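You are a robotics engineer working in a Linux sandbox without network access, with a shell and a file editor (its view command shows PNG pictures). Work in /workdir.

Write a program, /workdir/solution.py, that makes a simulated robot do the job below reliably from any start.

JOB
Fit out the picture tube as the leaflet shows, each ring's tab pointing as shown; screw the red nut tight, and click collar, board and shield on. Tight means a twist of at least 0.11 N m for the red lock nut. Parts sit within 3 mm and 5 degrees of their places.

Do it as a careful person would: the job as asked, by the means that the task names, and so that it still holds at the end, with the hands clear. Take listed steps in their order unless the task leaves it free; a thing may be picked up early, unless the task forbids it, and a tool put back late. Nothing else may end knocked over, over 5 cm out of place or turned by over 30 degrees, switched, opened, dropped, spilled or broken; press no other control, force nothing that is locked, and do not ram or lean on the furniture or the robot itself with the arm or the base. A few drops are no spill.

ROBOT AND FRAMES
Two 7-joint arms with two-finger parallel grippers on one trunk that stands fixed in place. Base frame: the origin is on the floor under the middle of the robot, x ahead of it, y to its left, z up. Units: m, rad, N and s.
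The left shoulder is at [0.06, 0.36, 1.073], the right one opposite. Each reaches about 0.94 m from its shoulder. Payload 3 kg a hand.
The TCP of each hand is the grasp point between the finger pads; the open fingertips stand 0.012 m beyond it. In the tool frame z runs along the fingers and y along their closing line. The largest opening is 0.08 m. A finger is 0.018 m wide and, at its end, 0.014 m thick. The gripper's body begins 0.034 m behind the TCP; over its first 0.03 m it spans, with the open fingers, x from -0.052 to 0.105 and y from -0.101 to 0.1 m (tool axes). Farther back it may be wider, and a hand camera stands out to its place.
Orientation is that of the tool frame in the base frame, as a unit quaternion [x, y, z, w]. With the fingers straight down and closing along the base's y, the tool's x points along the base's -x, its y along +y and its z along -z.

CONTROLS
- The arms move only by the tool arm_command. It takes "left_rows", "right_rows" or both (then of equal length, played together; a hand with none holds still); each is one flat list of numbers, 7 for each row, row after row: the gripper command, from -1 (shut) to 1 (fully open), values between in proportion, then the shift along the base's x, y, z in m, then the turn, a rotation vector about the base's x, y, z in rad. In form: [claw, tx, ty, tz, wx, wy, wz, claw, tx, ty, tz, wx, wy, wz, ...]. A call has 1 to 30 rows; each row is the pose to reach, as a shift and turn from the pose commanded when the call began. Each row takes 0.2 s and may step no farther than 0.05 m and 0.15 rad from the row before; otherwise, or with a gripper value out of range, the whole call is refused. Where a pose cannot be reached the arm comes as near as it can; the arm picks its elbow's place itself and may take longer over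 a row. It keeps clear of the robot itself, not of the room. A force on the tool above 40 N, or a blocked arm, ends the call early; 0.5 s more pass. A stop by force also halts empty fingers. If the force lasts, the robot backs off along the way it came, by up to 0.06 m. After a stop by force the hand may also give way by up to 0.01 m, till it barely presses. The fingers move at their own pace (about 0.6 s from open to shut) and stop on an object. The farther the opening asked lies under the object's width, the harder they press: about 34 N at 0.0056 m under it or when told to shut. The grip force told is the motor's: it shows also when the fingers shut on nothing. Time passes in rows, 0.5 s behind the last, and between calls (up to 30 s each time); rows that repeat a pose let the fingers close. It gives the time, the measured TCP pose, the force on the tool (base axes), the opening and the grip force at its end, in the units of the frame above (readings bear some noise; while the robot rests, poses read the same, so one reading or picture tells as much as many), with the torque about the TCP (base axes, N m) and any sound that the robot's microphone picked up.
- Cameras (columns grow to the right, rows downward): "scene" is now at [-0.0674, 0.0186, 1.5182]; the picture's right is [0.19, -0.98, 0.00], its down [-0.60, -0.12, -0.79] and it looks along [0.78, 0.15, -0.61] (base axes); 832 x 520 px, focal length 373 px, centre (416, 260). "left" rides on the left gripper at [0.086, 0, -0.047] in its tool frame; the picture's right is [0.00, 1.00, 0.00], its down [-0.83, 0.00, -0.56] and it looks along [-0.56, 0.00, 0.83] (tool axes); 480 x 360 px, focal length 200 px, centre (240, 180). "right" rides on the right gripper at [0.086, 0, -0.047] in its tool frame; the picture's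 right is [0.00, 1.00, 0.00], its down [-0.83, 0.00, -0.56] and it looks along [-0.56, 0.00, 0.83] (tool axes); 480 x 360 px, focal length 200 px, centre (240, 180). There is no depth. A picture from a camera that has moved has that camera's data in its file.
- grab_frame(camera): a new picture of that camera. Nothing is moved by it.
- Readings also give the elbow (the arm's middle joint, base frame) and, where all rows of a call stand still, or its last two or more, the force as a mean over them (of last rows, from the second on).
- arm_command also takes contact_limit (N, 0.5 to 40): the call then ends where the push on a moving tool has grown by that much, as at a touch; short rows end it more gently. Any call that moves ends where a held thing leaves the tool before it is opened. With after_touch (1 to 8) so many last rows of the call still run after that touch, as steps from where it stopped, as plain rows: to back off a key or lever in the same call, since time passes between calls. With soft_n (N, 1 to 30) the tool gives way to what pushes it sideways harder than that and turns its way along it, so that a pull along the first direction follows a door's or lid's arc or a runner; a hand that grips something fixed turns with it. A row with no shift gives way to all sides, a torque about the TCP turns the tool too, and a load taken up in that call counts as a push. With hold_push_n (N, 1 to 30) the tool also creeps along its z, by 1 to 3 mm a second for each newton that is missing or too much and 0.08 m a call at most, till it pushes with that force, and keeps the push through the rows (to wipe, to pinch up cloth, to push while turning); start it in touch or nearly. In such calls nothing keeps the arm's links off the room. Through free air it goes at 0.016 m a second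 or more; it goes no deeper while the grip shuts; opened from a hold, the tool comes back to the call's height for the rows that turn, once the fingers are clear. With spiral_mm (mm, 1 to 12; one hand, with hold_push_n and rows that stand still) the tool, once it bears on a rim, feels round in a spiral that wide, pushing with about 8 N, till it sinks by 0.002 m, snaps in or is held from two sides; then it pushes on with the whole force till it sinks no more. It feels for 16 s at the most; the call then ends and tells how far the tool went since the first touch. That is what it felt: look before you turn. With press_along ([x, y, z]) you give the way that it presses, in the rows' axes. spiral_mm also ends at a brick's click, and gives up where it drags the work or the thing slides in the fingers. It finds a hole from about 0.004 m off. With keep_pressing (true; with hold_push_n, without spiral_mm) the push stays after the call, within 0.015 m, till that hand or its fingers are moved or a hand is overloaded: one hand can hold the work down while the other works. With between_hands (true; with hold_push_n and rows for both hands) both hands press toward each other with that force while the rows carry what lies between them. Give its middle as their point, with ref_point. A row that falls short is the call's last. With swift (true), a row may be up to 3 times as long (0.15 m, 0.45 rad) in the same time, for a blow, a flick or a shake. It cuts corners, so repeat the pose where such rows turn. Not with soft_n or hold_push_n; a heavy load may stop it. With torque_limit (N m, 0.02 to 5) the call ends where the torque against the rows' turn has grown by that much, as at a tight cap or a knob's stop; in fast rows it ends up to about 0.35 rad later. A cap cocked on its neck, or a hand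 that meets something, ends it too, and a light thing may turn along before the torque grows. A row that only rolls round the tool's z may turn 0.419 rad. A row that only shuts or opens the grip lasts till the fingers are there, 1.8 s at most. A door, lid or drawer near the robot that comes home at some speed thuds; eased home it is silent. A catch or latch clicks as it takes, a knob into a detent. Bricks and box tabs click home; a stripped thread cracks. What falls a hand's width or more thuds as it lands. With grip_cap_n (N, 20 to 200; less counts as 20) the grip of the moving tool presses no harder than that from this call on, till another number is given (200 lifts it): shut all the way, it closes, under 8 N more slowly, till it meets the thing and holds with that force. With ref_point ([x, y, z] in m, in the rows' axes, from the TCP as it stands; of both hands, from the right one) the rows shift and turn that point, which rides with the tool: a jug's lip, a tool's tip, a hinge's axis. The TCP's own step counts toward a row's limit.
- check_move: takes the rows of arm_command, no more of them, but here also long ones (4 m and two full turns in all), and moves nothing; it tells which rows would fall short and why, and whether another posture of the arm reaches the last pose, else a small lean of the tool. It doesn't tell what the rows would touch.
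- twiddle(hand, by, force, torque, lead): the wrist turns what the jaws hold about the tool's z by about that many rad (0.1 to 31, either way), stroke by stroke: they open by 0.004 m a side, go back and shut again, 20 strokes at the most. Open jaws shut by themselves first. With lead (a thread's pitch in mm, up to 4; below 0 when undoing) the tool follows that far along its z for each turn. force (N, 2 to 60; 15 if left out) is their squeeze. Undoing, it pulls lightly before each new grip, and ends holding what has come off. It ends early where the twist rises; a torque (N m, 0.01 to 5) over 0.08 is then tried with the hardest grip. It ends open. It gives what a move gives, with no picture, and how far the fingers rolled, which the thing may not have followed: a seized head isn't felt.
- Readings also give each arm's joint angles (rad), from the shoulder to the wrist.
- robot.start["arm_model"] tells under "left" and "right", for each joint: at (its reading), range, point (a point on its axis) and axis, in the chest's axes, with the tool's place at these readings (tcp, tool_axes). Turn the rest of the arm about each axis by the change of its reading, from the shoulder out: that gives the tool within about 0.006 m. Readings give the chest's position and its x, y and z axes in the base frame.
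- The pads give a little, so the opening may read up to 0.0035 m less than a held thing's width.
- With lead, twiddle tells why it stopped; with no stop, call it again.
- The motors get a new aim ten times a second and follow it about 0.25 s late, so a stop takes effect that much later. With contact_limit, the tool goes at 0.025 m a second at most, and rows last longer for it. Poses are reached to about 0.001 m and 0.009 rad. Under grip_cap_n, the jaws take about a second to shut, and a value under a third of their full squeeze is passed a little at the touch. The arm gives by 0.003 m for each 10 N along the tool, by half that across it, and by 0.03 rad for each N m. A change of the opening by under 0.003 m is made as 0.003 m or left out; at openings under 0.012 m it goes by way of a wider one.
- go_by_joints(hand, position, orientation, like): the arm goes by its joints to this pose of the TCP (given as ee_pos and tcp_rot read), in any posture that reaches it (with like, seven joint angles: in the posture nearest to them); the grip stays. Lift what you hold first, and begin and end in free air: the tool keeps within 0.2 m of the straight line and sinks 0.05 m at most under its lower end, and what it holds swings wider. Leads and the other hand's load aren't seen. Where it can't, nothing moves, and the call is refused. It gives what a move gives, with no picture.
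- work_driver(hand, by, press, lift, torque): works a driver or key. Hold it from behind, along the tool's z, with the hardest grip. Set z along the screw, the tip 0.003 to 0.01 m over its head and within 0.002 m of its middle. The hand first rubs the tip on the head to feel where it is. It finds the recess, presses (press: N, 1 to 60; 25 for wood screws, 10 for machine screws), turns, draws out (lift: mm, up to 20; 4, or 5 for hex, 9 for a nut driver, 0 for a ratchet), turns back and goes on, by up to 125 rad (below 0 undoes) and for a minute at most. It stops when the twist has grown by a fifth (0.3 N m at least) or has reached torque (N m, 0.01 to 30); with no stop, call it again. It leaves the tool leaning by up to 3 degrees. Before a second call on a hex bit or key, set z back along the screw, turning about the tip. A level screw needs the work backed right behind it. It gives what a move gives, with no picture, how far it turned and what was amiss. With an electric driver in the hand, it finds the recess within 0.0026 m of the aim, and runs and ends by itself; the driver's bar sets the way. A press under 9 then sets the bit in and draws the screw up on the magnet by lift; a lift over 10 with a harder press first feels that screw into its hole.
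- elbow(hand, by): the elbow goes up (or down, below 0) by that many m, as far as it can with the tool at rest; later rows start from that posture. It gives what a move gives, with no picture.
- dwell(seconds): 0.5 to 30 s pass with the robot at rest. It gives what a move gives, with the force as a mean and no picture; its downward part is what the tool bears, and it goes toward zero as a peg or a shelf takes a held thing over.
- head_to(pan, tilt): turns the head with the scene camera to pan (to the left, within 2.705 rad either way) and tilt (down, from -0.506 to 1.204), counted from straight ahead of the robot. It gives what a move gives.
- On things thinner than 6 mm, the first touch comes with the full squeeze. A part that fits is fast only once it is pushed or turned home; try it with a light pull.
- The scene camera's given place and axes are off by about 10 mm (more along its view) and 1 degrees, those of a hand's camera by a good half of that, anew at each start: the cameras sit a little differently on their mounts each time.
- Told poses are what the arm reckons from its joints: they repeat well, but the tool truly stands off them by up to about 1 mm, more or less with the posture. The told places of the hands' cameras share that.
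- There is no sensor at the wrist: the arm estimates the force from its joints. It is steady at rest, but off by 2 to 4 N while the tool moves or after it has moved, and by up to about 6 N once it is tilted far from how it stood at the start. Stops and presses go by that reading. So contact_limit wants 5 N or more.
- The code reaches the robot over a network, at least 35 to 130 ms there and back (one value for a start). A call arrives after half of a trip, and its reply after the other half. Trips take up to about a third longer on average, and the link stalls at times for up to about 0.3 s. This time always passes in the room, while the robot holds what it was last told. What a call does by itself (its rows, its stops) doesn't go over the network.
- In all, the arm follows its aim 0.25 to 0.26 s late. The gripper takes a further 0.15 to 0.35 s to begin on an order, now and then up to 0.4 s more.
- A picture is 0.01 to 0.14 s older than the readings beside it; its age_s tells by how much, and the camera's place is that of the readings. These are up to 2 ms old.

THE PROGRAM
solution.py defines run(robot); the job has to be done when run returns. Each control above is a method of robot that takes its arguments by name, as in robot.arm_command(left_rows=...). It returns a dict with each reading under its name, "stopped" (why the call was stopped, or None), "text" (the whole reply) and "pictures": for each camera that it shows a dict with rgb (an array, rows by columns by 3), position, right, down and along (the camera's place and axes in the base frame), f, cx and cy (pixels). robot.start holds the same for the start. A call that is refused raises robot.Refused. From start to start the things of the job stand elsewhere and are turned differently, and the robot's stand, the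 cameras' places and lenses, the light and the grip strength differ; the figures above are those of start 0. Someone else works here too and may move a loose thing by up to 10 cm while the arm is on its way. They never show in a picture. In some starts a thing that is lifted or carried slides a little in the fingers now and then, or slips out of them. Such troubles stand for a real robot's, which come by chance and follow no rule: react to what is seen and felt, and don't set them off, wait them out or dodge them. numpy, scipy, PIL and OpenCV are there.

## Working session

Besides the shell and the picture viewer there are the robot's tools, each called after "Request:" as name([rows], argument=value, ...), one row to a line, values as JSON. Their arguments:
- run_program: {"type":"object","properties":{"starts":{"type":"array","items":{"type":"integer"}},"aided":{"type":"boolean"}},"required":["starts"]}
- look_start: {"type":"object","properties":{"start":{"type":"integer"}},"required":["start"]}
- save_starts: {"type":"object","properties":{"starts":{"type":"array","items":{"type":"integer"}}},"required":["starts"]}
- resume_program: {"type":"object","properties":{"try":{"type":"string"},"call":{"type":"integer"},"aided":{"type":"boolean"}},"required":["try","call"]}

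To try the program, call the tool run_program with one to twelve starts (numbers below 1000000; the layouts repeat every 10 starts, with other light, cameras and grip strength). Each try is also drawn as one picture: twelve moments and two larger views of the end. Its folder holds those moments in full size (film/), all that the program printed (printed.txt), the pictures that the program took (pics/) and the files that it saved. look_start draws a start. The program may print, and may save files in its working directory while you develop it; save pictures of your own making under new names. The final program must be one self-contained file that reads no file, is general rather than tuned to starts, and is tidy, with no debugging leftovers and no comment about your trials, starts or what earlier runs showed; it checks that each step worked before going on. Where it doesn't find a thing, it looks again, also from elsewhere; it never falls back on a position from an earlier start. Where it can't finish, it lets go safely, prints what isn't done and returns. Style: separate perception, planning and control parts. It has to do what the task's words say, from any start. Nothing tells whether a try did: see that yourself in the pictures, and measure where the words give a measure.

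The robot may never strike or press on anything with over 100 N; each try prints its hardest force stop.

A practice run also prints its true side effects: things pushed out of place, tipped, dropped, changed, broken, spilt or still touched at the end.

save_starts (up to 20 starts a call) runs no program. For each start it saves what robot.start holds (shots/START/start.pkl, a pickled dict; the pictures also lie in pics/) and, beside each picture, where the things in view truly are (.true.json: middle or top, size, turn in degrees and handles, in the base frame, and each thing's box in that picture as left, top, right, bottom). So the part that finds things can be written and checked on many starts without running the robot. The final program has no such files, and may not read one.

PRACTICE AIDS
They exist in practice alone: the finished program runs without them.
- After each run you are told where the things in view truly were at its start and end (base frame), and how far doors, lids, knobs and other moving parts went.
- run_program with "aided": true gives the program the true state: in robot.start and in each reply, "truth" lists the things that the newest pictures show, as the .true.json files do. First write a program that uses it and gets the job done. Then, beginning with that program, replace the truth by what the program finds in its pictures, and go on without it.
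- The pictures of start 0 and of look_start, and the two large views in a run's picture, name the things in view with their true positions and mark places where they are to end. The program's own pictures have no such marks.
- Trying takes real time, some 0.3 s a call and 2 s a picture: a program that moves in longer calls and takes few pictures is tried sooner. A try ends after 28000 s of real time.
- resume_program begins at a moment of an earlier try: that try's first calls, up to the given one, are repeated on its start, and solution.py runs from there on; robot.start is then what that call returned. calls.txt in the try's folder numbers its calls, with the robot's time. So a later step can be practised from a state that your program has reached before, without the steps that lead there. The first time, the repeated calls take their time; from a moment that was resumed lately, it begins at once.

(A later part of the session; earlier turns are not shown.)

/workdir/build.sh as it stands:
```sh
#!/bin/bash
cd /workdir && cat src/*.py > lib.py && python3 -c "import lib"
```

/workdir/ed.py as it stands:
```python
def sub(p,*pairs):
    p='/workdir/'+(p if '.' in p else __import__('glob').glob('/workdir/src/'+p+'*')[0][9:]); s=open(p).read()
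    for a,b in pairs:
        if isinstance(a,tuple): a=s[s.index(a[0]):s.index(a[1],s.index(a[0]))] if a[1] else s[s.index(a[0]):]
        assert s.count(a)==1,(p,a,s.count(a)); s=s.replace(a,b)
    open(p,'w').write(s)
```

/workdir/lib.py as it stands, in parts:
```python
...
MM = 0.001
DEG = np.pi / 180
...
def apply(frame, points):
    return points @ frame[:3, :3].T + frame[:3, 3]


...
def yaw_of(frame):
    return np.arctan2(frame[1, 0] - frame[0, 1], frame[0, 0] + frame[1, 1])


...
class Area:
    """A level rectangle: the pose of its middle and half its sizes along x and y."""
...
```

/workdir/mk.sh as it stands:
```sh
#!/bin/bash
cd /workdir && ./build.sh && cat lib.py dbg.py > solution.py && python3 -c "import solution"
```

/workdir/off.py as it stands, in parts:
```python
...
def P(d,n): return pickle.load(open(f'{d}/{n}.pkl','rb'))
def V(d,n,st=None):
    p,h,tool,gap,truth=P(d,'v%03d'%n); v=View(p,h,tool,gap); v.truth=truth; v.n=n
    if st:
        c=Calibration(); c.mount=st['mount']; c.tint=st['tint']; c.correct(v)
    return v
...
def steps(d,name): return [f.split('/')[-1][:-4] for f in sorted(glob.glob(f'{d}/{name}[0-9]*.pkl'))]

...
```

View /workdir/v/a.png

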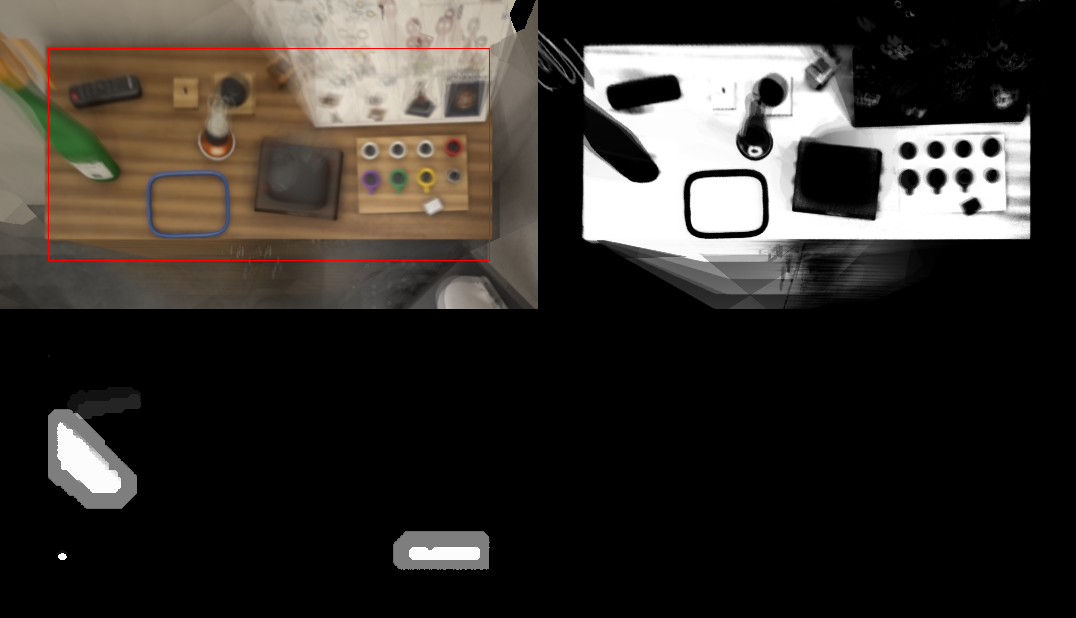

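```bash
cd /workdir && cat > /tmp/e1.py <<'E'
from ed import sub
sub('34',('''        low, high = np.quantile(cells @ frame[:3, :2], (0.005, 0.995), axis=0)
''','''        low, high = np.transpose([(-brink(-offsets), brink(offsets)) for offsets in (cells @ frame[:3, :2]).T])
'''),
('''def find_table(views, points):''','''def brink(values):
    """The level near the top of many values at which they thin out most sharply."""
    levels = np.quantile(values, 0.995) + np.arange(-100, 11) * MM
    offsets = (levels[:, None] - values[values > levels[0] - 0.03]) / (5 * MM)
    return levels[(offsets * np.exp(-offsets ** 2 / 2)).sum(1).argmax()]


def find_table(views, points):'''),
("table.half + 5 * MM)","table.half)"))
E
python3 - < /tmp/e1.py && ./build.sh; cat t_tt.py | head -30; cat dbg.py; ls runs | awk -F_ '{print $1}' | uniq -c
```

```text
"replay of all track_tube calls with different base models"
from off import *
import glob,sys
from multiprocessing import Pool
OLD=list(TUBE.shape)
def model(X,Z0,Z1):
    return [Box("dark",(-X,X),(-X-20,X+20),(Z0,Z1)),Box("dark",(-X+2,X-2),(-X-18,X+18),(0,22),sharp=False)]+OLD[2:]
M={'old':OLD,'a':model(85.4,1.5,20.6),'b':model(85.6,2.0,20.2),'c':model(85.2,1.0,21.2)}
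def one(a):
    d,name=a; out={}
    st,(ns,sl)=P(d,name); vs=[V(d,n,st) for n in ns]
    tr=[t for v in vs for t in v.truth or [] if t['name']=='picture tube']
    if not tr: return None
    for k,sh in M.items():
        TUBE.shape[:]=sh
        j=job_at(d,st); sc=j.scene
        if sl<2*MM:
            sc.tube.frame=placed_at(sc.tube.frame,np.r_[tr[-1]['centre'][:2],0.86])
        track_tube(sc,vs,sl)
        out[k]=np.r_[err(TUBE,sc.tube.frame,tr[-1:]),sc.tube.lost]
    return d[-11:],name,sl,sum(not l for l in st['loose']),out
jobs=[(d,n) for d in sorted(glob.glob('/workdir/runs/02[0-9]_start*')) for n in steps(d,'track_tube')[:14]]
with Pool(2) as p: R=[r for r in p.map(one,jobs) if r]
pickle.dump(R,open('tt.pkl','wb'))
for k in M:
    for lab,f in (('gauge',lambda r:r[2]>2*MM),('coil insp',lambda r:r[2]==1.5*MM and r[3]==0),('other insp',lambda r:r[2]==1.5*MM and r[3]>0),('line',lambda r:r[2]==1*MM)):
        E=np.array([r[4][k] for r in R if f(r)])
        print(k,lab,len(E),'mean',E.mean(0),'rms',np.sqrt((E**2).mean(0))[:4],'max',np.abs(E).max(0)[:4])


# ---- development wrapper (never in the final file) ----
import pickle, time as _time, sys as _sys, traceback as _tb
np.set_printoptions(precision=1, suppress=True, linewidth=200)
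_TN = {'tube': 'picture tube', 'coil': 'blue degaussing coil', 'yoke': 'deflection yoke', 'purple ring': 'purple magnet ring', 'green ring': 'green magnet ring', 'yellow ring': 'yellow magnet ring', 'spacer': 'white spacer', 'nut': 'red lock nut', 'collar': 'steel neck collar', 'board': 'brown neck board', 'shield': 'tin shield', 'ring board': 'ring board', 'yoke rest': 'yoke rest', 'board rest': 'board rest'}
class _D: truth = []; n = 0; t = 0; calls = 0; log = None; job = None; depth = 0
def _log(*a):
    if _D.log is None: _D.log = open('log.txt', 'w')
    print('%4.0f c%-3d' % (_D.t, _D.calls) + ' ' * _D.depth, *a, file=_D.log, flush=True)
def _err(kind, frame):
    if frame is None: return 'None'
    T = [t for t in _D.truth or [] if t['name'] == _TN[kind.name]]
    s = '%s y%.0f t%.0f' % (np.round(frame[:3, 3] * 1000, 1).tolist(), yaw_of(frame) / DEG, tilt_of(frame) / DEG)
    if not T: return s
    lo, hi = kind.skin.min(0), kind.skin.max(0); m = (lo + hi) / 2
    if kind.name == 'yoke': m = np.array([0, 0, 0.035])
    if kind.name == 'tube': m = np.array([0, 0, 0.108])
    c = apply(frame, m); t = min(T, key=lambda t: norm(t['centre'] - c))
    return s + ' ERR %s yaw %.0f tilt %d' % ((c - t['centre']) * 1000, wrap(yaw_of(frame) - (t['yaw'] - 90) * DEG, kind.period) / DEG if kind.period else 0, t['tilt'])
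_call = Link.call
def _c(self, control, **a):
    r = _call(self, control, **a); _D.calls += 1; _D.t = r.get('time', _D.t)
    if control == 'grab_frame': _D.truth = r.get('truth')
    else:
        h = a.get('hand') or ('left' if 'left_rows' in a else 'right')
        x = [l.split("joints allow a turn about the tool's z of: ")[0][:130] if 'joints allow' not in l or control != 'twiddle' else l[-130:] for l in r['text'].split('\n') if 'joints allow' not in l or control == 'twiddle']
        x = [l for l in x if not l.startswith('stops so far')]
        x = [l[:130].replace('the force on the tool changed by as much as was asked', 'TOUCH').split('; the commanded')[0] for l in x if not l.startswith(('left_', 'right_', 'time', 'chest', 'head'))]
        o = {k: v for k, v in a.items() if not k.endswith('rows') and k not in ('press_along', 'hand')}
        e = r[h + '_elbow']; _D.elb = min(getattr(_D, 'elb', 0), e[1])
        if control == 'go_by_joints': o = {}; _D.elbows = getattr(_D, 'elbows', 0) + 1
        if x or o: _log(' ', h[0], control[:7], o, np.round(np.array(r[h + '_ee_pos']) * 1000, 1).tolist(), 'F', r[h + '_contact_force'], 'gap', r[h + '_finger_gap'], 'J3', r[h + '_joint angles'][2], x)
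    return r
Link.call = _c
_view = Arm.view
def _v(self, picture=None):
    v = _view(self, picture); _D.n += 1; v.n = _D.n
    pickle.dump((dict(rgb=v.rgb, f=v.focal, cx=240., cy=180., position=v.told[:3, 3], right=v.told[:3, 0], down=v.told[:3, 1], along=v.told[:3, 2]), v.hand, v.tool, v.gap, _D.truth), open('v%03d.pkl' % _D.n, 'wb'))
    return v
Arm.view = _v
def _state():
    j = _D.job; sc = j.scene
    return dict(mount=j.calibration.mount, tint=j.calibration.tint, table=(sc.table.frame, sc.table.half), frames=[None if t.frame is None else t.frame.copy() for t in [sc.tube, sc.stands[0], *sc.parts, *sc.stands[1:]]], loose=[p in sc.loose for p in sc.parts], lost=[t.lost for t in [sc.tube, sc.stands[0], *sc.parts, *sc.stands[1:]]])
def _wrap(name, before, after):
    f = globals()[name]
    def g(*a, **k):
        b = before(*a, **k); st = _state(); t0 = _time.process_time(); _D.fits = []; r = f(*a, **k)
        pickle.dump((st, b), open('%s%03d.pkl' % (name, _D.n), 'wb'))
        _log(name, 'v%d' % _D.n, after(r, *a, **k), '|', ' '.join('%.2f/%.2f' % x for x in _D.fits[:8])); return r
    globals()[name] = g
_fit = Fit.__init__
def _fi(self, *a, **k): _fit(self, *a, **k); _D.fits.append((self.score, self.support))
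Fit.__init__ = _fi; _D.fits = []
_ix = lambda p: _D.job.scene.parts.index(p)
_wrap('confirm', lambda sc, p, vs: (_ix(p), [v.n for v in vs], [v.n for v in p.views]), lambda r, sc, p, vs: '%s %s%s' % (p.kind.name, _err(p.kind, p.frame), ' LOST' * int(p.lost)))
_wrap('held_pose', lambda sc, p, g, v: (_ix(p), g, v.n), lambda r, sc, p, g, v: '%s %s d%s' % (p.kind.name, _err(p.kind, v.tool @ (g if r is None else r)), 'NONE' if r is None else step_between(g, r) / np.repeat([MM, DEG], 3)))
_wrap('track_tube', lambda sc, vs, sl, *a: ([v.n for v in vs], sl), lambda r, sc, *a: _err(sc.tube.kind, sc.tube.frame) + ' LOST' * int(sc.tube.lost))
_wrap('fitted_pose', lambda sc, p, g, vs: (_ix(p), g, [v.n for v in vs]), lambda r, sc, p, g, vs: '%s %s off%s' % (p.kind.name, _err(p.kind, r), '' if r is None else step_between(g, r) / np.repeat([MM, DEG], 3)))
_wrap('find_things', lambda sc, th, vs, ar: ([v.n for v in vs], (ar.frame, ar.half), [t.kind.name for t in th]), lambda r, sc, th, vs, ar: '; '.join('%s %s' % (t.kind.name, 'LOST' if t.lost else np.round(t.frame[:3, 3] * 1000).astype(int).tolist()) for t in th))
def _step(name):
    f = getattr(Job, name)
    def g(self, *a):
        d = []
        for x in a:
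            if isinstance(x, Part): d.append(x.kind.name)
            if isinstance(x, Transfer): d.append('%s yaw %.0f lean %.0f cost %.1f goal %s' % (x.arm.hand, x.grasp.yaw / DEG, x.grasp.lean / DEG, x.cost, np.round(x.goal[:3, 3], 3).tolist()))
            if isinstance(x, Drag): d.append('%s shift %s turn %.0f' % (x.arm.hand, x.shift * 1000, x.turn / DEG))
        if name != 'go': _log(name.upper(), *d)
        _D.depth += 1
        try: return f(self, *a)
        except Failed as e:
            if not hasattr(e, 'seen'): e.seen = 1; _log('FAILED', e); print('%.0f %s: %s' % (_D.t, name, str(e)[:110]))
            raise
        finally: _D.depth -= 1
    setattr(Job, name, g)
for _n in ('go', 'survey', 'find', 'gauge_tube', 'take', 'set_down', 'drag', 'line_up', 'put_on', 'tighten', 'attempt', 'recover', 'approach', 'turn_tab', 'centre', 'press_home'):
    if hasattr(Job, _n): _step(_n)
_init = Job.__init__
def _i(self, robot): _D.job = self; _init(self, robot); pickle.dump(robot.start, open('start.pkl', 'wb'))
Job.__init__ = _i
_sv = Job.survey
def _s(self):
    _sv(self); sc = self.scene
    pickle.dump(((sc.table.frame, sc.table.half), (sc.clutter.corner, np.float16(sc.clutter.grid)), [(b.frame, b.kind.shape[0].low, b.kind.shape[0].high) for b in sc.fixtures]), open('room.pkl', 'wb'))
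Job.survey = _s
_run = run
def run(robot):
    t0 = _time.process_time()
    try: _run(robot)
    except Exception: print(_tb.format_exc()[-900:])
    print('cpu %.0f views %d elbow %.3f x%d loose %s' % (_time.process_time() - t0, _D.n, _D.elb, getattr(_D, 'elbows', 0), [p.kind.name for p in _D.job.scene.loose] if _D.job.scene else None))
      1 002
      1 003
      1 004
      1 005
      1 006
      1 007
      1 008
      1 009
      1 010
      1 011
      1 012
     10 013
      8 014
      1 015
      1 016
      4 017
      4 018
      4 019
      1 020
      1 021
      8 022
      8 023
      1 024
     10 025
      1 026
      1 027
      1 028
      1 029
     10 030
      8 031
      8 032
     10 033
```

```bash
cd /workdir && cat > t_table.py <<'E'
"find_table on stored surveys"
from off import *
import sys
from multiprocessing import Pool
def one(d):
    try: st,(ns,ar,_)=P(d,steps(d,'find_things')[0])
    except Exception: return None
    vs=[V(d,n,st) for n in ns]; old=Area(*st['table'])
    pts=apply(old.frame,np.array([(x,y,0.003) for x in (-.2,-.1,0,.1) for y in np.arange(-.4,.5,.1)]))
    out=d[-11:]+' old %s |'%np.round(old.half*2000)
    for v in (vs,vs[:8]):
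        t=find_table(v,pts)
        out+=' None' if t is None else ' %s c%s y%.1f |'%(np.round(t.half*2000),np.round(t.frame[:3,3]*1000),yaw_of(t.frame)/DEG)
    return out
ds=[d for r in sys.argv[1:] for d in sorted(glob.glob('runs/%s_start*'%r))]
with Pool(2) as p:
    for r in p.imap(one,ds):
        if r: print(r,flush=True)
E
OMP_NUM_THREADS=1 python3 t_table.py 022 023 025 030 031 032 033
```

```text
022_start20 old [ 485. 1105.] | [ 476. 1111.] c[794. 248. 861.] y0.0 | [ 482. 1103.] c[793. 245. 861.] y0.5 |
022_start22 old [ 480. 1105.] | [ 477. 1109.] c[794. 247. 861.] y0.0 | [ 482. 1103.] c[793. 245. 861.] y0.5 |
022_start23 old [ 485. 1105.] | [ 481. 1112.] c[846. 148. 859.] y0.0 | [ 482. 1110.] c[844. 147. 857.] y0.0 |
022_start24 old [ 485. 1110.] | [ 475. 1112.] c[795. 248. 859.] y-0.5 | [ 482. 1106.] c[794. 246. 859.] y0.5 |
022_start25 old [ 490. 1110.] | [ 476. 1109.] c[794. 247. 861.] y0.0 | [ 479. 1104.] c[792. 245. 860.] y0.0 |
022_start26 old [ 480. 1105.] | [ 475. 1109.] c[744. 247. 861.] y0.0 | [ 479. 1105.] c[742. 246. 858.] y0.0 |
022_start27 old [ 490. 1105.] | [ 486. 1109.] c[ 741. -315.  860.] y-44.0 | [ 484. 1107.] c[ 738. -315.  860.] y-44.5 |
022_start29 old [ 480. 1112.] | [ 473. 1111.] c[793. 247. 861.] y-0.5 | [ 481. 1107.] c[793. 247. 862.] y0.5 |
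023_start30 old [ 480. 1105.] | [ 475. 1108.] c[794. 246. 863.] y0.0 | [ 475. 1102.] c[794. 246. 863.] y0.0 |
023_start31 old [ 485. 1112.] | [ 475. 1114.] c[794. 248. 860.] y-0.5 | [ 485. 1102.] c[793. 245. 860.] y1.0 |
023_start32 old [ 485. 1105.] | [ 478. 1109.] c[793. 247. 860.] y0.0 | [ 479. 1110.] c[791. 247. 860.] y-0.5 |
023_start33 old [ 485. 1170.] | [ 479. 1112.] c[844. 148. 859.] y0.0 | [ 481. 1108.] c[844. 147. 859.] y0.5 |
023_start34 old [ 480. 1105.] | [ 477. 1110.] c[796. 248. 860.] y0.0 | [ 479. 1110.] c[792. 247. 859.] y0.0 |
023_start36 old [ 480. 1110.] | [ 475. 1109.] c[744. 248. 860.] y0.0 | [ 477. 1106.] c[744. 246. 857.] y0.0 |
023_start37 old [ 490. 1106.] | [ 483. 1108.] c[ 738. -315.  861.] y-44.5 | [ 485. 1105.] c[ 736. -316.  860.] y-44.5 |
023_start38 old [ 480. 1105.] | [ 477. 1113.] c[794. 248. 860.] y0.0 | [ 479. 1110.] c[792. 248. 860.] y0.0 |
025_start40 old [ 470. 1105.] | [ 472. 1110.] c[793. 247. 861.] y0.0 | [ 475. 1102.] c[794. 244. 860.] y0.0 |
025_start41 old [ 480. 1105.] | [ 480. 1110.] c[797. 248. 860.] y0.0 | [ 481. 1108.] c[796. 247. 858.] y0.0 |
025_start42 old [ 485. 1105.] | [ 475. 1109.] c[794. 247. 860.] y0.0 | [ 481. 1104.] c[793. 246. 860.] y0.5 |
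025_start43 old [ 481. 1109.] | [ 476. 1112.] c[842. 148. 860.] y-0.5 | [ 480. 1106.] c[842. 146. 860.] y0.0 |
025_start44 old [ 485. 1110.] | [ 478. 1111.] c[795. 248. 860.] y0.0 | [ 482. 1109.] c[793. 248. 860.] y0.5 |
025_start45 old [ 483. 1111.] | [ 474. 1110.] c[793. 247. 860.] y-0.5 | [ 476. 1104.] c[793. 245. 860.] y0.0 |
025_start46 old [ 480. 1105.] | [ 475. 1109.] c[744. 247. 861.] y0.0 | [ 483. 1102.] c[745. 245. 859.] y0.5 |
025_start47 old [ 529. 1106.] | [ 486. 1111.] c[ 738. -315.  859.] y-44.5 | [ 483. 1107.] c[ 736. -316.  859.] y-45.0 |
025_start48 old [ 485. 1108.] | [ 477. 1112.] c[794. 248. 860.] y0.0 | [ 483. 1108.] c[793. 246. 861.] y0.5 |
025_start49 old [ 480. 1105.] | [ 477. 1110.] c[796. 247. 859.] y0.0 | [ 480. 1109.] c[792. 246. 861.] y0.0 |
030_start50 old [ 490. 1110.] | [ 482. 1115.] c[796. 250. 860.] y0.0 | [ 485. 1110.] c[794. 247. 858.] y0.0 |
030_start51 old [ 490. 1110.] | [ 482. 1113.] c[796. 248. 859.] y0.0 | [ 484. 1111.] c[795. 248. 859.] y0.0 |
030_start52 old [ 481. 1108.] | [ 477. 1111.] c[795. 247. 859.] y-0.5 | [ 484. 1108.] c[795. 246. 856.] y0.0 |
030_start53 old [ 479. 1103.] | [ 476. 1110.] c[842. 146. 862.] y-0.5 | [ 479. 1103.] c[841. 144. 861.] y0.0 |
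030_start54 old [ 480. 1105.] | [ 481. 1110.] c[796. 247. 861.] y0.0 | [ 482. 1107.] c[795. 246. 862.] y0.0 |
030_start56 old [ 480. 1105.] | [ 476. 1110.] c[745. 248. 861.] y0.0 | [ 476. 1105.] c[744. 246. 858.] y0.0 |
030_start57 old [ 482. 1103.] | [ 483. 1109.] c[ 738. -315.  859.] y-44.5 | [ 652. 1102.] c[ 676. -259.  860.] y-44.0 |
030_start58 old [ 480. 1110.] | [ 476. 1109.] c[795. 248. 860.] y0.0 | [ 480. 1109.] c[795. 247. 861.] y0.5 |
030_start59 old [ 485. 1105.] | [ 476. 1109.] c[794. 247. 860.] y0.0 | [ 478. 1101.] c[792. 242. 860.] y-0.5 |
/031_start1 old [ 484. 1112.] | [ 475. 1111.] c[793. 247. 860.] y-0.5 | [ 480. 1108.] c[792. 247. 860.] y0.0 |
031_start11 old [ 485. 1105.] | [ 477. 1111.] c[794. 248. 860.] y0.0 | [ 480. 1108.] c[792. 246. 860.] y0.0 |
031_start15 old [ 485. 1105.] | [ 477. 1108.] c[794. 247. 860.] y0.0 | [ 481. 1103.] c[792. 243. 859.] y0.0 |
031_start16 old [ 485. 1110.] | [ 477. 1110.] c[744. 248. 860.] y0.0 | [ 479. 1107.] c[742. 245. 860.] y0.0 |
/031_start5 old [ 485. 1105.] | [ 481. 1110.] c[796. 247. 860.] y0.0 | [ 487. 1108.] c[794. 246. 857.] y0.0 |
/031_start6 old [ 480. 1115.] | [ 475. 1109.] c[744. 247. 860.] y0.0 | [ 478. 1022.] c[743. 203. 861.] y0.0 |
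/031_start7 old [ 520. 1108.] | [ 482. 1110.] c[ 738. -315.  858.] y-44.5 | [ 633. 1103.] c[ 680. -264.  859.] y-44.5 |
/031_start9 old [ 485. 1110.] | [ 476. 1110.] c[795. 247. 860.] y0.0 | [ 481. 1110.] c[794. 247. 858.] y0.0 |
/032_start0 old [ 485. 1105.] | [ 477. 1110.] c[794. 247. 860.] y0.0 | [ 480. 1110.] c[792. 247. 862.] y0.0 |
032_start15 old [ 485. 1105.] | [ 477. 1108.] c[794. 247. 861.] y0.0 | [ 481. 1103.] c[790. 243. 859.] y0.0 |
032_start17 old [ 487. 1113.] | [ 482. 1113.] c[ 741. -316.  860.] y-45.0 | [ 493. 1108.] c[ 740. -316.  860.] y-44.0 |
/032_start2 old [ 480. 1110.] | [ 476. 1109.] c[794. 247. 862.] y0.0 | [ 478. 1107.] c[792. 245. 862.] y-0.5 |
/032_start3 old [ 480. 1100.] | [ 476. 1109.] c[843. 146. 860.] y0.0 | [ 480. 1105.] c[842. 144. 862.] y0.0 |
/032_start4 old [ 485. 1105.] | [ 480. 1109.] c[797. 247. 861.] y0.0 | [ 481. 1109.] c[795. 246. 862.] y0.0 |
/032_start8 old [ 480. 1110.] | [ 476. 1110.] c[794. 247. 859.] y0.0 | [ 482. 1099.] c[793. 243. 860.] y0.5 |
/032_start9 old [ 480. 1109.] | [ 475. 1110.] c[794. 247. 860.] y0.0 | [ 479. 1110.] c[792. 247. 856.] y0.0 |
033_start60 old [ 485. 1105.] | [ 478. 1110.] c[794. 247. 860.] y0.0 | [ 483. 1111.] c[794. 246. 860.] y0.0 |
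033_start61 old [ 485. 1105.] | [ 477. 1110.] c[794. 247. 862.] y0.0 | [ 480. 1103.] c[792. 244. 861.] y0.0 |
033_start62 old [ 480. 1105.] | [ 475. 1110.] c[794. 248. 861.] y0.0 | [ 479. 1110.] c[792. 247. 859.] y0.0 |
033_start63 old [ 483. 1153.] | [ 477. 1111.] c[842. 147. 860.] y-0.5 | [ 482. 1107.] c[841. 145. 858.] y0.0 |
033_start64 old [ 480. 1105.] | [ 475. 1110.] c[794. 248. 861.] y0.0 | [ 478. 1110.] c[792. 247. 859.] y-0.5 |
033_start65 old [ 485. 1105.] | [ 479. 1110.] c[792. 247. 861.] y0.0 | [ 480. 1105.] c[792. 245. 860.] y0.0 |
033_start66 old [ 480. 1106.] | [ 476. 1111.] c[743. 248. 862.] y-0.5 | [ 480. 1105.] c[742. 244. 863.] y0.0 |
033_start67 old [ 530. 1102.] | [ 481. 1110.] c[ 737. -315.  859.] y-45.0 | [ 611. 1109.] c[ 688. -269.  859.] y-45.0 |
033_start68 old [ 480. 1110.] | [ 476. 1111.] c[795. 248. 859.] y0.0 | [ 481. 1110.] c[792. 247. 860.] y0.0 |
033_start69 old [ 480. 1110.] | [ 476. 1110.] c[795. 248. 860.] y0.0 | [ 480. 1109.] c[792. 247. 860.] y0.0 |
```

```bash
cd /workdir && sed -i 's/np.arange(-100, 11) \* MM/np.arange(-140, 11) * MM/' src/34_search.py && ./mk.sh && OMP_NUM_THREADS=1 python3 t_table.py 025 030 033 | awk '{print $1,$6,$7,$8,$9,$10,$11,$12,$13,$14,$15,$16}' | column -c 200
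```

```text
bash: column: command not found
```

```bash
cd /workdir && OMP_NUM_THREADS=1 python3 t_table.py 025 030 033 | awk -F'|' '{split($2,a,"c"); split($3,b,"c"); printf "%s%s%s; ", substr($1,10,2),a[1],b[1]}'
```

```text
40 [ 472. 1110.]  [ 475. 1102.] ; 41 [ 480. 1110.]  [ 481. 1108.] ; 42 [ 475. 1109.]  [ 481. 1104.] ; 43 [ 476. 1112.]  [ 480. 1106.] ; 44 [ 478. 1111.]  [ 482. 1109.] ; 45 [ 474. 1110.]  [ 476. 1104.] ; 46 [ 475. 1109.]  [ 483. 1102.] ; 47 [ 486. 1111.]  [ 483. 1107.] ; 48 [ 477. 1112.]  [ 483. 1108.] ; 49 [ 477. 1110.]  [ 480. 1109.] ; 50 [ 482. 1115.]  [ 485. 1110.] ; 51 [ 482. 1113.]  [ 484. 1111.] ; 52 [ 477. 1111.]  [ 484. 1108.] ; 53 [ 476. 1110.]  [ 479. 1103.] ; 54 [ 481. 1110.]  [ 482. 1107.] ; 56 [ 476. 1110.]  [ 476. 1105.] ; 57 [ 483. 1109.]  [ 652. 1102.] ; 58 [ 476. 1109.]  [ 480. 1109.] ; 59 [ 476. 1109.]  [ 478. 1101.] ; 60 [ 478. 1110.]  [ 483. 1111.] ; 61 [ 477. 1110.]  [ 480. 1103.] ; 62 [ 475. 1110.]  [ 479. 1110.] ; 63 [ 477. 1111.]  [ 482. 1107.] ; 64 [ 475. 1110.]  [ 478. 1110.] ; 65 [ 479. 1110.]  [ 480. 1105.] ; 66 [ 476. 1111.]  [ 480. 1105.] ; 67 [ 481. 1110.]  [ 480. 1109.] ; 68 [ 476. 1111.]  [ 481. 1110.] ; 69 [ 476. 1110.]  [ 480. 1109.] ; 
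```

Request:
run_program(starts=[70,71,72,73,74,75,76,77,78,79])

```text
start 70: the program did not end by itself; ended at 196 s after 104 calls; force stops 0; side effects: none; picture: runs/034_start70/film.png
truly, at the start (base frame, m): picture tube middle [0.695, 0.164, 0.968], turned -76.0 degrees; blue degaussing coil middle [0.703, 0.435, 0.865], turned 9.0 degrees; deflection yoke middle [0.669, 0.47, 0.903], turned -132.0 degrees; purple magnet ring middle [0.685, -0.018, 0.878], turned -90.0 degrees; white spacer middle [0.76, -0.018, 0.878], turned -90.0 degrees; green magnet ring middle [0.684, -0.085, 0.878], turned -90.0 degrees; white spacer middle [0.76, -0.085, 0.878], turned -90.0 degrees; yellow magnet ring middle [0.684, -0.151, 0.878], turned -90.0 degrees; white spacer middle [0.759, -0.152, 0.878], turned -90.0 degrees; red lock nut middle [0.759, -0.219, 0.88], turned 0.0 degrees; steel neck collar middle [0.691, -0.218, 0.88], turned 0.0 degrees; brown neck board middle [0.962, 0.206, 0.871], turned 37.0 degrees; tin shield middle [0.72, -0.285, 0.867], turned 156.0 degrees; ring board middle [0.705, -0.118, 0.869], turned -90.0 degrees
truly, at the end (base frame, m): picture tube middle [0.694, 0.164, 0.968], turned -75.0 degrees; blue degaussing coil middle [0.695, 0.164, 0.887], turned 104.0 degrees; purple magnet ring middle [0.685, -0.018, 0.878], turned -90.0 degrees; white spacer middle [0.76, -0.018, 0.878], turned -90.0 degrees; green magnet ring middle [0.684, -0.085, 0.878], turned -90.0 degrees; white spacer middle [0.76, -0.085, 0.878], turned -90.0 degrees; yellow magnet ring middle [0.684, -0.151, 0.878], turned -90.0 degrees; white spacer middle [0.759, -0.152, 0.878], turned -90.0 degrees; red lock nut middle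 [0.759, -0.219, 0.88], turned 0.0 degrees; steel neck collar middle [0.691, -0.218, 0.88], turned 0.0 degrees; brown neck board middle [0.962, 0.206, 0.871], turned 37.0 degrees; tin shield middle [0.72, -0.285, 0.867], turned 156.0 degrees; yoke rest middle [0.91, 0.335, 0.87], turned -90.0 degrees; leaflet middle [0.936, -0.075, 0.993], turned -90.0 degrees; ring board middle [0.705, -0.118, 0.869], turned -90.0 degrees; remote control middle [0.91, 0.65, 0.869], turned 10.0 degrees
truly, parts that move: small spray bottle trigger turns from 0 (shut) to 20 (open) degrees: -0 at the start, -0 to -0 on the way, -0 at the end
152 attempt: the coil is not in its place

start 71: the program ran to its end; ended at 942 s after 367 calls; force stops 2, the hardest at 40 N; side effects: none; picture: runs/034_start71/film.png
truly, at the start (base frame, m): picture tube middle [0.728, 0.195, 0.968], turned -94.0 degrees; blue degaussing coil middle [0.674, 0.44, 0.865], turned 84.0 degrees; deflection yoke middle [0.704, 0.483, 0.898], turned -58.0 degrees; purple magnet ring middle [0.672, 0.016, 0.878], turned -86.0 degrees; white spacer middle [0.747, 0.021, 0.878], turned -86.0 degrees; green magnet ring middle [0.677, -0.051, 0.878], turned -86.0 degrees; white spacer middle [0.752, -0.045, 0.878], turned -86.0 degrees; yellow magnet ring middle [0.681, -0.117, 0.878], turned -86.0 degrees; white spacer middle [0.756, -0.112, 0.878], turned -86.0 degrees; red lock nut middle [0.761, -0.179, 0.88], turned 4.0 degrees; steel neck collar middle [0.693, -0.183, 0.88], turned 4.0 degrees; brown neck board middle [0.827, 0.472, 0.871], turned 143.0 degrees; tin shield middle [0.588, -0.262, 0.867], turned -68.0 degrees; ring board middle [0.699, -0.082, 0.869], turned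 -86.0 degrees; leaflet middle [0.936, -0.075, 0.993], turned -90.0 degrees
truly, at the end (base frame, m): picture tube middle [0.729, 0.195, 0.968], turned -93.0 degrees; blue degaussing coil middle [0.729, 0.195, 0.887], turned 86.0 degrees; deflection yoke middle [0.728, 0.195, 0.999], turned -93.0 degrees; purple magnet ring middle [0.729, 0.203, 1.006], turned 178.0 degrees; green magnet ring middle [0.721, 0.197, 1.015], turned -94.0 degrees; white spacer middle [0.729, 0.195, 1.027], turned -93.0 degrees; yellow magnet ring middle [0.729, 0.188, 1.023], turned -2.0 degrees; red lock nut middle [0.729, 0.195, 1.034], turned 47.0 degrees; steel neck collar middle [0.729, 0.195, 1.045], turned -1.0 degrees; brown neck board middle [0.729, 0.195, 1.076], turned -93.0 degrees; tin shield middle [0.735, 0.195, 1.087], turned -94.0 degrees
truly, parts that move: small spray bottle trigger turns from 0 (shut) to 20 (open) degrees: -0 at the start, -0 to -0 on the way, -0 at the end; right door of the cupboard turns from 0 (shut) to 110 (open) degrees: 0 at the start, 0 to 0 on the way, 0 at the end
126 attempt: the coil is not in its place
cpu 216 views 84 elbow -0.411 x5 loose []

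start 72: the program ran to its end; ended at 1014 s after 414 calls; force stops 0; side effects: none; picture: runs/034_start72/film.png
truly, at the start (base frame, m): picture tube middle [0.729, 0.155, 0.968], turned -86.0 degrees; blue degaussing coil middle [0.71, 0.397, 0.865], turned -22.0 degrees; deflection yoke middle [0.636, 0.464, 0.905], turned -71.0 degrees; purple magnet ring middle [0.707, -0.04, 0.878], turned -100.0 degrees; white spacer middle [0.782, -0.052, 0.878], turned -100.0 degrees; green magnet ring middle [0.696, -0.105, 0.878], turned -100.0 degrees; white spacer middle [0.77, -0.118, 0.878], turned -100.0 degrees; yellow magnet ring middle [0.685, -0.171, 0.878], turned -100.0 degrees; white spacer middle [0.759, -0.184, 0.878], turned -100.0 degrees; red lock nut middle [0.748, -0.25, 0.88], turned -10.0 degrees; steel neck collar middle [0.681, -0.238, 0.88], turned -10.0 degrees; brown neck board middle [0.893, 0.208, 0.871], turned -165.0 degrees; tin shield middle [0.595, 0.114, 0.867], turned 161.0 degrees; ring board middle [0.711, -0.142, 0.869], turned -100.0 degrees; small spray bottle trigger middle [0.72, 0.619, 1.04], turned to -0.0 degrees (shut 0.0, open 20.0)
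truly, at the end (base frame, m): picture tube middle [0.73, 0.155, 0.968], turned -86.0 degrees; blue degaussing coil middle [0.729, 0.156, 0.887], turned 94.0 degrees; deflection yoke middle [0.728, 0.155, 0.999], turned -85.0 degrees; purple magnet ring middle [0.728, 0.162, 1.006], turned -175.0 degrees; white spacer middle [0.729, 0.154, 1.027], turned -100.0 degrees; green magnet ring middle [0.722, 0.153, 1.015], turned -85.0 degrees; yellow magnet ring middle [0.73, 0.147, 1.023], turned 5.0 degrees; red lock nut middle [0.729, 0.155, 1.034], turned -22.0 degrees; steel neck collar middle [0.73, 0.155, 1.045], turned -7.0 degrees; brown neck board middle [0.73, 0.155, 1.076], turned -85.0 degrees; tin shield middle [0.735, 0.155, 1.087], turned 94.0 degrees
truly, parts that move: small spray bottle trigger turns from 0 (shut) to 20 (open) degrees: -0 at the start, -0 to -0 on the way, -0 at the end; right door of the cupboard turns from 0 (shut) to 110 (open) degrees: 0 at the start, 0 to 0 on the way, 0 at the end
cpu 216 views 96 elbow -0.370 x9 loose []

start 73: the simulator could not run this start; take another

start 74: the simulator could not run this start; take another

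start 75: the program ran to its end; ended at 997 s after 372 calls; force stops 0; side effects: none; picture: runs/034_start75/film.png
truly, at the start (base frame, m): picture tube middle [0.694, 0.132, 0.968], turned -6.0 degrees; blue degaussing coil middle [0.688, 0.391, 0.865], turned 174.0 degrees; deflection yoke middle [0.67, 0.398, 0.898], turned -23.0 degrees; purple magnet ring middle [0.692, -0.038, 0.878], turned -88.0 degrees; white spacer middle [0.767, -0.036, 0.878], turned -88.0 degrees; green magnet ring middle [0.694, -0.105, 0.878], turned -88.0 degrees; white spacer middle [0.769, -0.103, 0.878], turned -88.0 degrees; yellow magnet ring middle [0.696, -0.172, 0.878], turned -88.0 degrees; white spacer middle [0.771, -0.169, 0.878], turned -88.0 degrees; red lock nut middle [0.774, -0.236, 0.88], turned 2.0 degrees; steel neck collar middle [0.706, -0.238, 0.88], turned 2.0 degrees; brown neck board middle [0.853, 0.464, 0.871], turned 1.0 degrees; tin shield middle [0.621, -0.217, 0.874], turned 171.0 degrees; ring board middle [0.715, -0.138, 0.869], turned -88.0 degrees
truly, at the end (base frame, m): picture tube middle [0.694, 0.132, 0.968], turned -6.0 degrees; blue degaussing coil middle [0.694, 0.132, 0.887], turned 174.0 degrees; deflection yoke middle [0.694, 0.132, 0.999], turned -5.0 degrees; purple magnet ring middle [0.686, 0.133, 1.006], turned -94.0 degrees; white spacer middle [0.694, 0.133, 1.027], turned -112.0 degrees; green magnet ring middle [0.693, 0.125, 1.015], turned -5.0 degrees; yellow magnet ring middle [0.702, 0.132, 1.023], turned 84.0 degrees; red lock nut middle [0.694, 0.132, 1.034], turned -8.0 degrees; steel neck collar middle [0.694, 0.132, 1.045], turned -15.0 degrees; brown neck board middle [0.694, 0.132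, 1.076], turned -7.0 degrees; tin shield middle [0.695, 0.138, 1.087], turned -6.0 degrees
truly, parts that move: small spray bottle trigger turns from 0 (shut) to 20 (open) degrees: -0 at the start, -0 to -0 on the way, -0 at the end
130 attempt: the coil is not in its place
557 go: the yellow ring slipped out of the fingers
cpu 193 views 85 elbow -0.428 x10 loose []

start 76: the program ran to its end; ended at 996 s after 371 calls; force stops 0; side effects: none; picture: runs/034_start76/film.png
truly, at the start (base frame, m): picture tube middle [0.652, 0.15, 0.968], turned -85.0 degrees; blue degaussing coil middle [0.667, 0.397, 0.865], turned -177.0 degrees; deflection yoke middle [0.65, 0.467, 0.905], turned -4.0 degrees; purple magnet ring middle [0.648, -0.038, 0.878], turned -88.0 degrees; white spacer middle [0.723, -0.035, 0.878], turned -88.0 degrees; green magnet ring middle [0.65, -0.104, 0.878], turned -88.0 degrees; white spacer middle [0.725, -0.102, 0.878], turned -88.0 degrees; yellow magnet ring middle [0.652, -0.171, 0.878], turned -88.0 degrees; white spacer middle [0.728, -0.168, 0.878], turned -88.0 degrees; red lock nut middle [0.73, -0.235, 0.88], turned 2.0 degrees; steel neck collar middle [0.662, -0.237, 0.88], turned 2.0 degrees; brown neck board middle [0.856, 0.479, 0.879], turned -51.0 degrees; tin shield middle [0.568, -0.141, 0.872], turned 14.0 degrees; ring board middle [0.671, -0.137, 0.869], turned -88.0 degrees; yoke rest middle [0.86, 0.335, 0.87], turned -90.0 degrees
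truly, at the end (base frame, m): picture tube middle [0.651, 0.15, 0.968], turned -85.0 degrees; blue degaussing coil middle [0.651, 0.15, 0.887], turned 95.0 degrees; deflection yoke middle [0.65, 0.15, 0.999], turned -83.0 degrees; purple magnet ring middle [0.649, 0.157, 1.006], turned -173.0 degrees; green magnet ring middle [0.644, 0.149, 1.015], turned -86.0 degrees; white spacer middle [0.651, 0.15, 1.027], turned -83.0 degrees; yellow magnet ring middle [0.652, 0.143, 1.023], turned 7.0 degrees; red lock nut middle [0.651, 0.15, 1.034], turned -23.0 degrees; steel neck collar middle [0.651, 0.15, 1.045], turned -12.0 degrees; brown neck board middle [0.651, 0.15, 1.076], turned -85.0 degrees; tin shield middle [0.657, 0.15, 1.088], turned -84.0 degrees
truly, parts that move: small spray bottle trigger turns from 0 (shut) to 20 (open) degrees: -0 at the start, -0 to -0 on the way, -0 at the end
162 attempt: the coil is not in its place
cpu 195 views 84 elbow -0.400 x9 loose []

start 77: the simulator could not run this start; take another

start 78: the program ran to its end; ended at 1290 s after 521 calls; force stops 0; side effects: none; picture: runs/034_start78/film.png
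truly, at the start (base frame, m): picture tube middle [0.672, 0.147, 0.968], turned 84.0 degrees; blue degaussing coil middle [0.731, 0.473, 0.865], turned 175.0 degrees; deflection yoke middle [0.786, 0.357, 0.901], turned -90.0 degrees; purple magnet ring middle [0.68, -0.033, 0.878], turned -91.0 degrees; white spacer middle [0.755, -0.034, 0.878], turned -91.0 degrees; green magnet ring middle [0.679, -0.099, 0.878], turned -91.0 degrees; white spacer middle [0.754, -0.1, 0.878], turned -91.0 degrees; yellow magnet ring middle [0.678, -0.166, 0.878], turned -91.0 degrees; white spacer middle [0.753, -0.167, 0.878], turned -91.0 degrees; red lock nut middle [0.752, -0.234, 0.88], turned -1.0 degrees; steel neck collar middle [0.684, -0.233, 0.88], turned -1.0 degrees; brown neck board middle [0.952, 0.505, 0.871], turned -172.0 degrees; tin shield middle [0.583, -0.018, 0.867], turned 59.0 degrees
truly, at the end (base frame, m): picture tube middle [0.672, 0.147, 0.968], turned 84.0 degrees; blue degaussing coil middle [0.672, 0.146, 0.887], turned 84.0 degrees; deflection yoke middle [0.673, 0.147, 0.999], turned 85.0 degrees; purple magnet ring middle [0.672, 0.139, 1.006], turned -5.0 degrees; white spacer middle [0.673, 0.147, 1.027], turned -96.0 degrees; green magnet ring middle [0.681, 0.146, 1.015], turned 84.0 degrees; yellow magnet ring middle [0.673, 0.154, 1.023], turned 174.0 degrees; red lock nut middle [0.672, 0.147, 1.034], turned -21.0 degrees; steel neck collar middle [0.672, 0.147, 1.045], turned -11.0 degrees; brown neck board middle [0.672, 0.147, 1.076], turned 83.0 degrees; tin shield middle [0.666, 0.147, 1.087], turned 85.0 degrees
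truly, parts that move: small spray bottle trigger turns from 0 (shut) to 20 (open) degrees: -0 at the start, -0 to -0 on the way, -0 at the end; right door of the cupboard turns from 0 (shut) to 110 (open) degrees: 0 at the start, 0 to 0 on the way, 0 at the end
150 attempt: the coil is not in its place
897 attempt: the spacer is not in its place
cpu 259 views 121 elbow -0.397 x12 loose []

start 79: the program ran to its end; ended at 1304 s after 538 calls; force stops 0; side effects: none; picture: runs/034_start79/film.png
truly, at the start (base frame, m): picture tube middle [0.723, 0.166, 0.968], turned -92.0 degrees; blue degaussing coil middle [0.669, 0.41, 0.865], turned -88.0 degrees; deflection yoke middle [0.933, 0.203, 0.898], turned 167.0 degrees; purple magnet ring middle [0.667, -0.026, 0.878], turned -90.0 degrees; white spacer middle [0.743, -0.026, 0.878], turned -90.0 degrees; green magnet ring middle [0.667, -0.093, 0.878], turned -90.0 degrees; white spacer middle [0.743, -0.093, 0.878], turned -90.0 degrees; yellow magnet ring middle [0.667, -0.16, 0.878], turned -90.0 degrees; white spacer middle [0.743, -0.16, 0.878], turned -90.0 degrees; red lock nut middle [0.743, -0.226, 0.88], turned 0.0 degrees; steel neck collar middle [0.675, -0.226, 0.88], turned 0.0 degrees; brown neck board middle [0.805, 0.503, 0.871], turned 93.0 degrees; tin shield middle [0.579, 0.053, 0.867], turned -27.0 degrees; ring board middle [0.688, -0.126, 0.869], turned -90.0 degrees; leaflet middle [0.936, -0.075, 0.993], turned -90.0 degrees; small spray bottle trigger middle [0.72, 0.619, 1.04], turned to -0.0 degrees (shut 0.0, open 20.0)
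truly, at the end (base frame, m): picture tube middle [0.723, 0.166, 0.968], turned -92.0 degrees; blue degaussing coil middle [0.722, 0.166, 0.887], turned -92.0 degrees; deflection yoke middle [0.722, 0.165, 0.999], turned -92.0 degrees; purple magnet ring middle [0.723, 0.173, 1.006], turned 178.0 degrees; green magnet ring middle [0.715, 0.166, 1.015], turned -92.0 degrees; white spacer middle [0.722, 0.166, 1.027], turned -92.0 degrees; yellow magnet ring middle [0.722, 0.158, 1.023], turned -5.0 degrees; red lock nut middle [0.722, 0.165, 1.034], turned -73.0 degrees; steel neck collar middle [0.723, 0.166, 1.045], turned 4.0 degrees; brown neck board middle [0.723, 0.166, 1.076], turned -92.0 degrees; tin shield middle [0.729, 0.166, 1.087], turned -93.0 degrees
truly, parts that move: small spray bottle trigger turns from 0 (shut) to 20 (open) degrees: -0 at the start, -0 to -0 on the way, -0 at the end; right door of the cupboard turns from 0 (shut) to 110 (open) degrees: 0 at the start, 0 to 0 on the way, 0 at the end
122 attempt: the coil is not in its place
558 go: the yellow ring slipped out of the fingers
616 go: the yellow ring slipped out of the fingers
1240 attempt: the shield does not click
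cpu 251 views 129 elbow -0.369 x12 loose []
```

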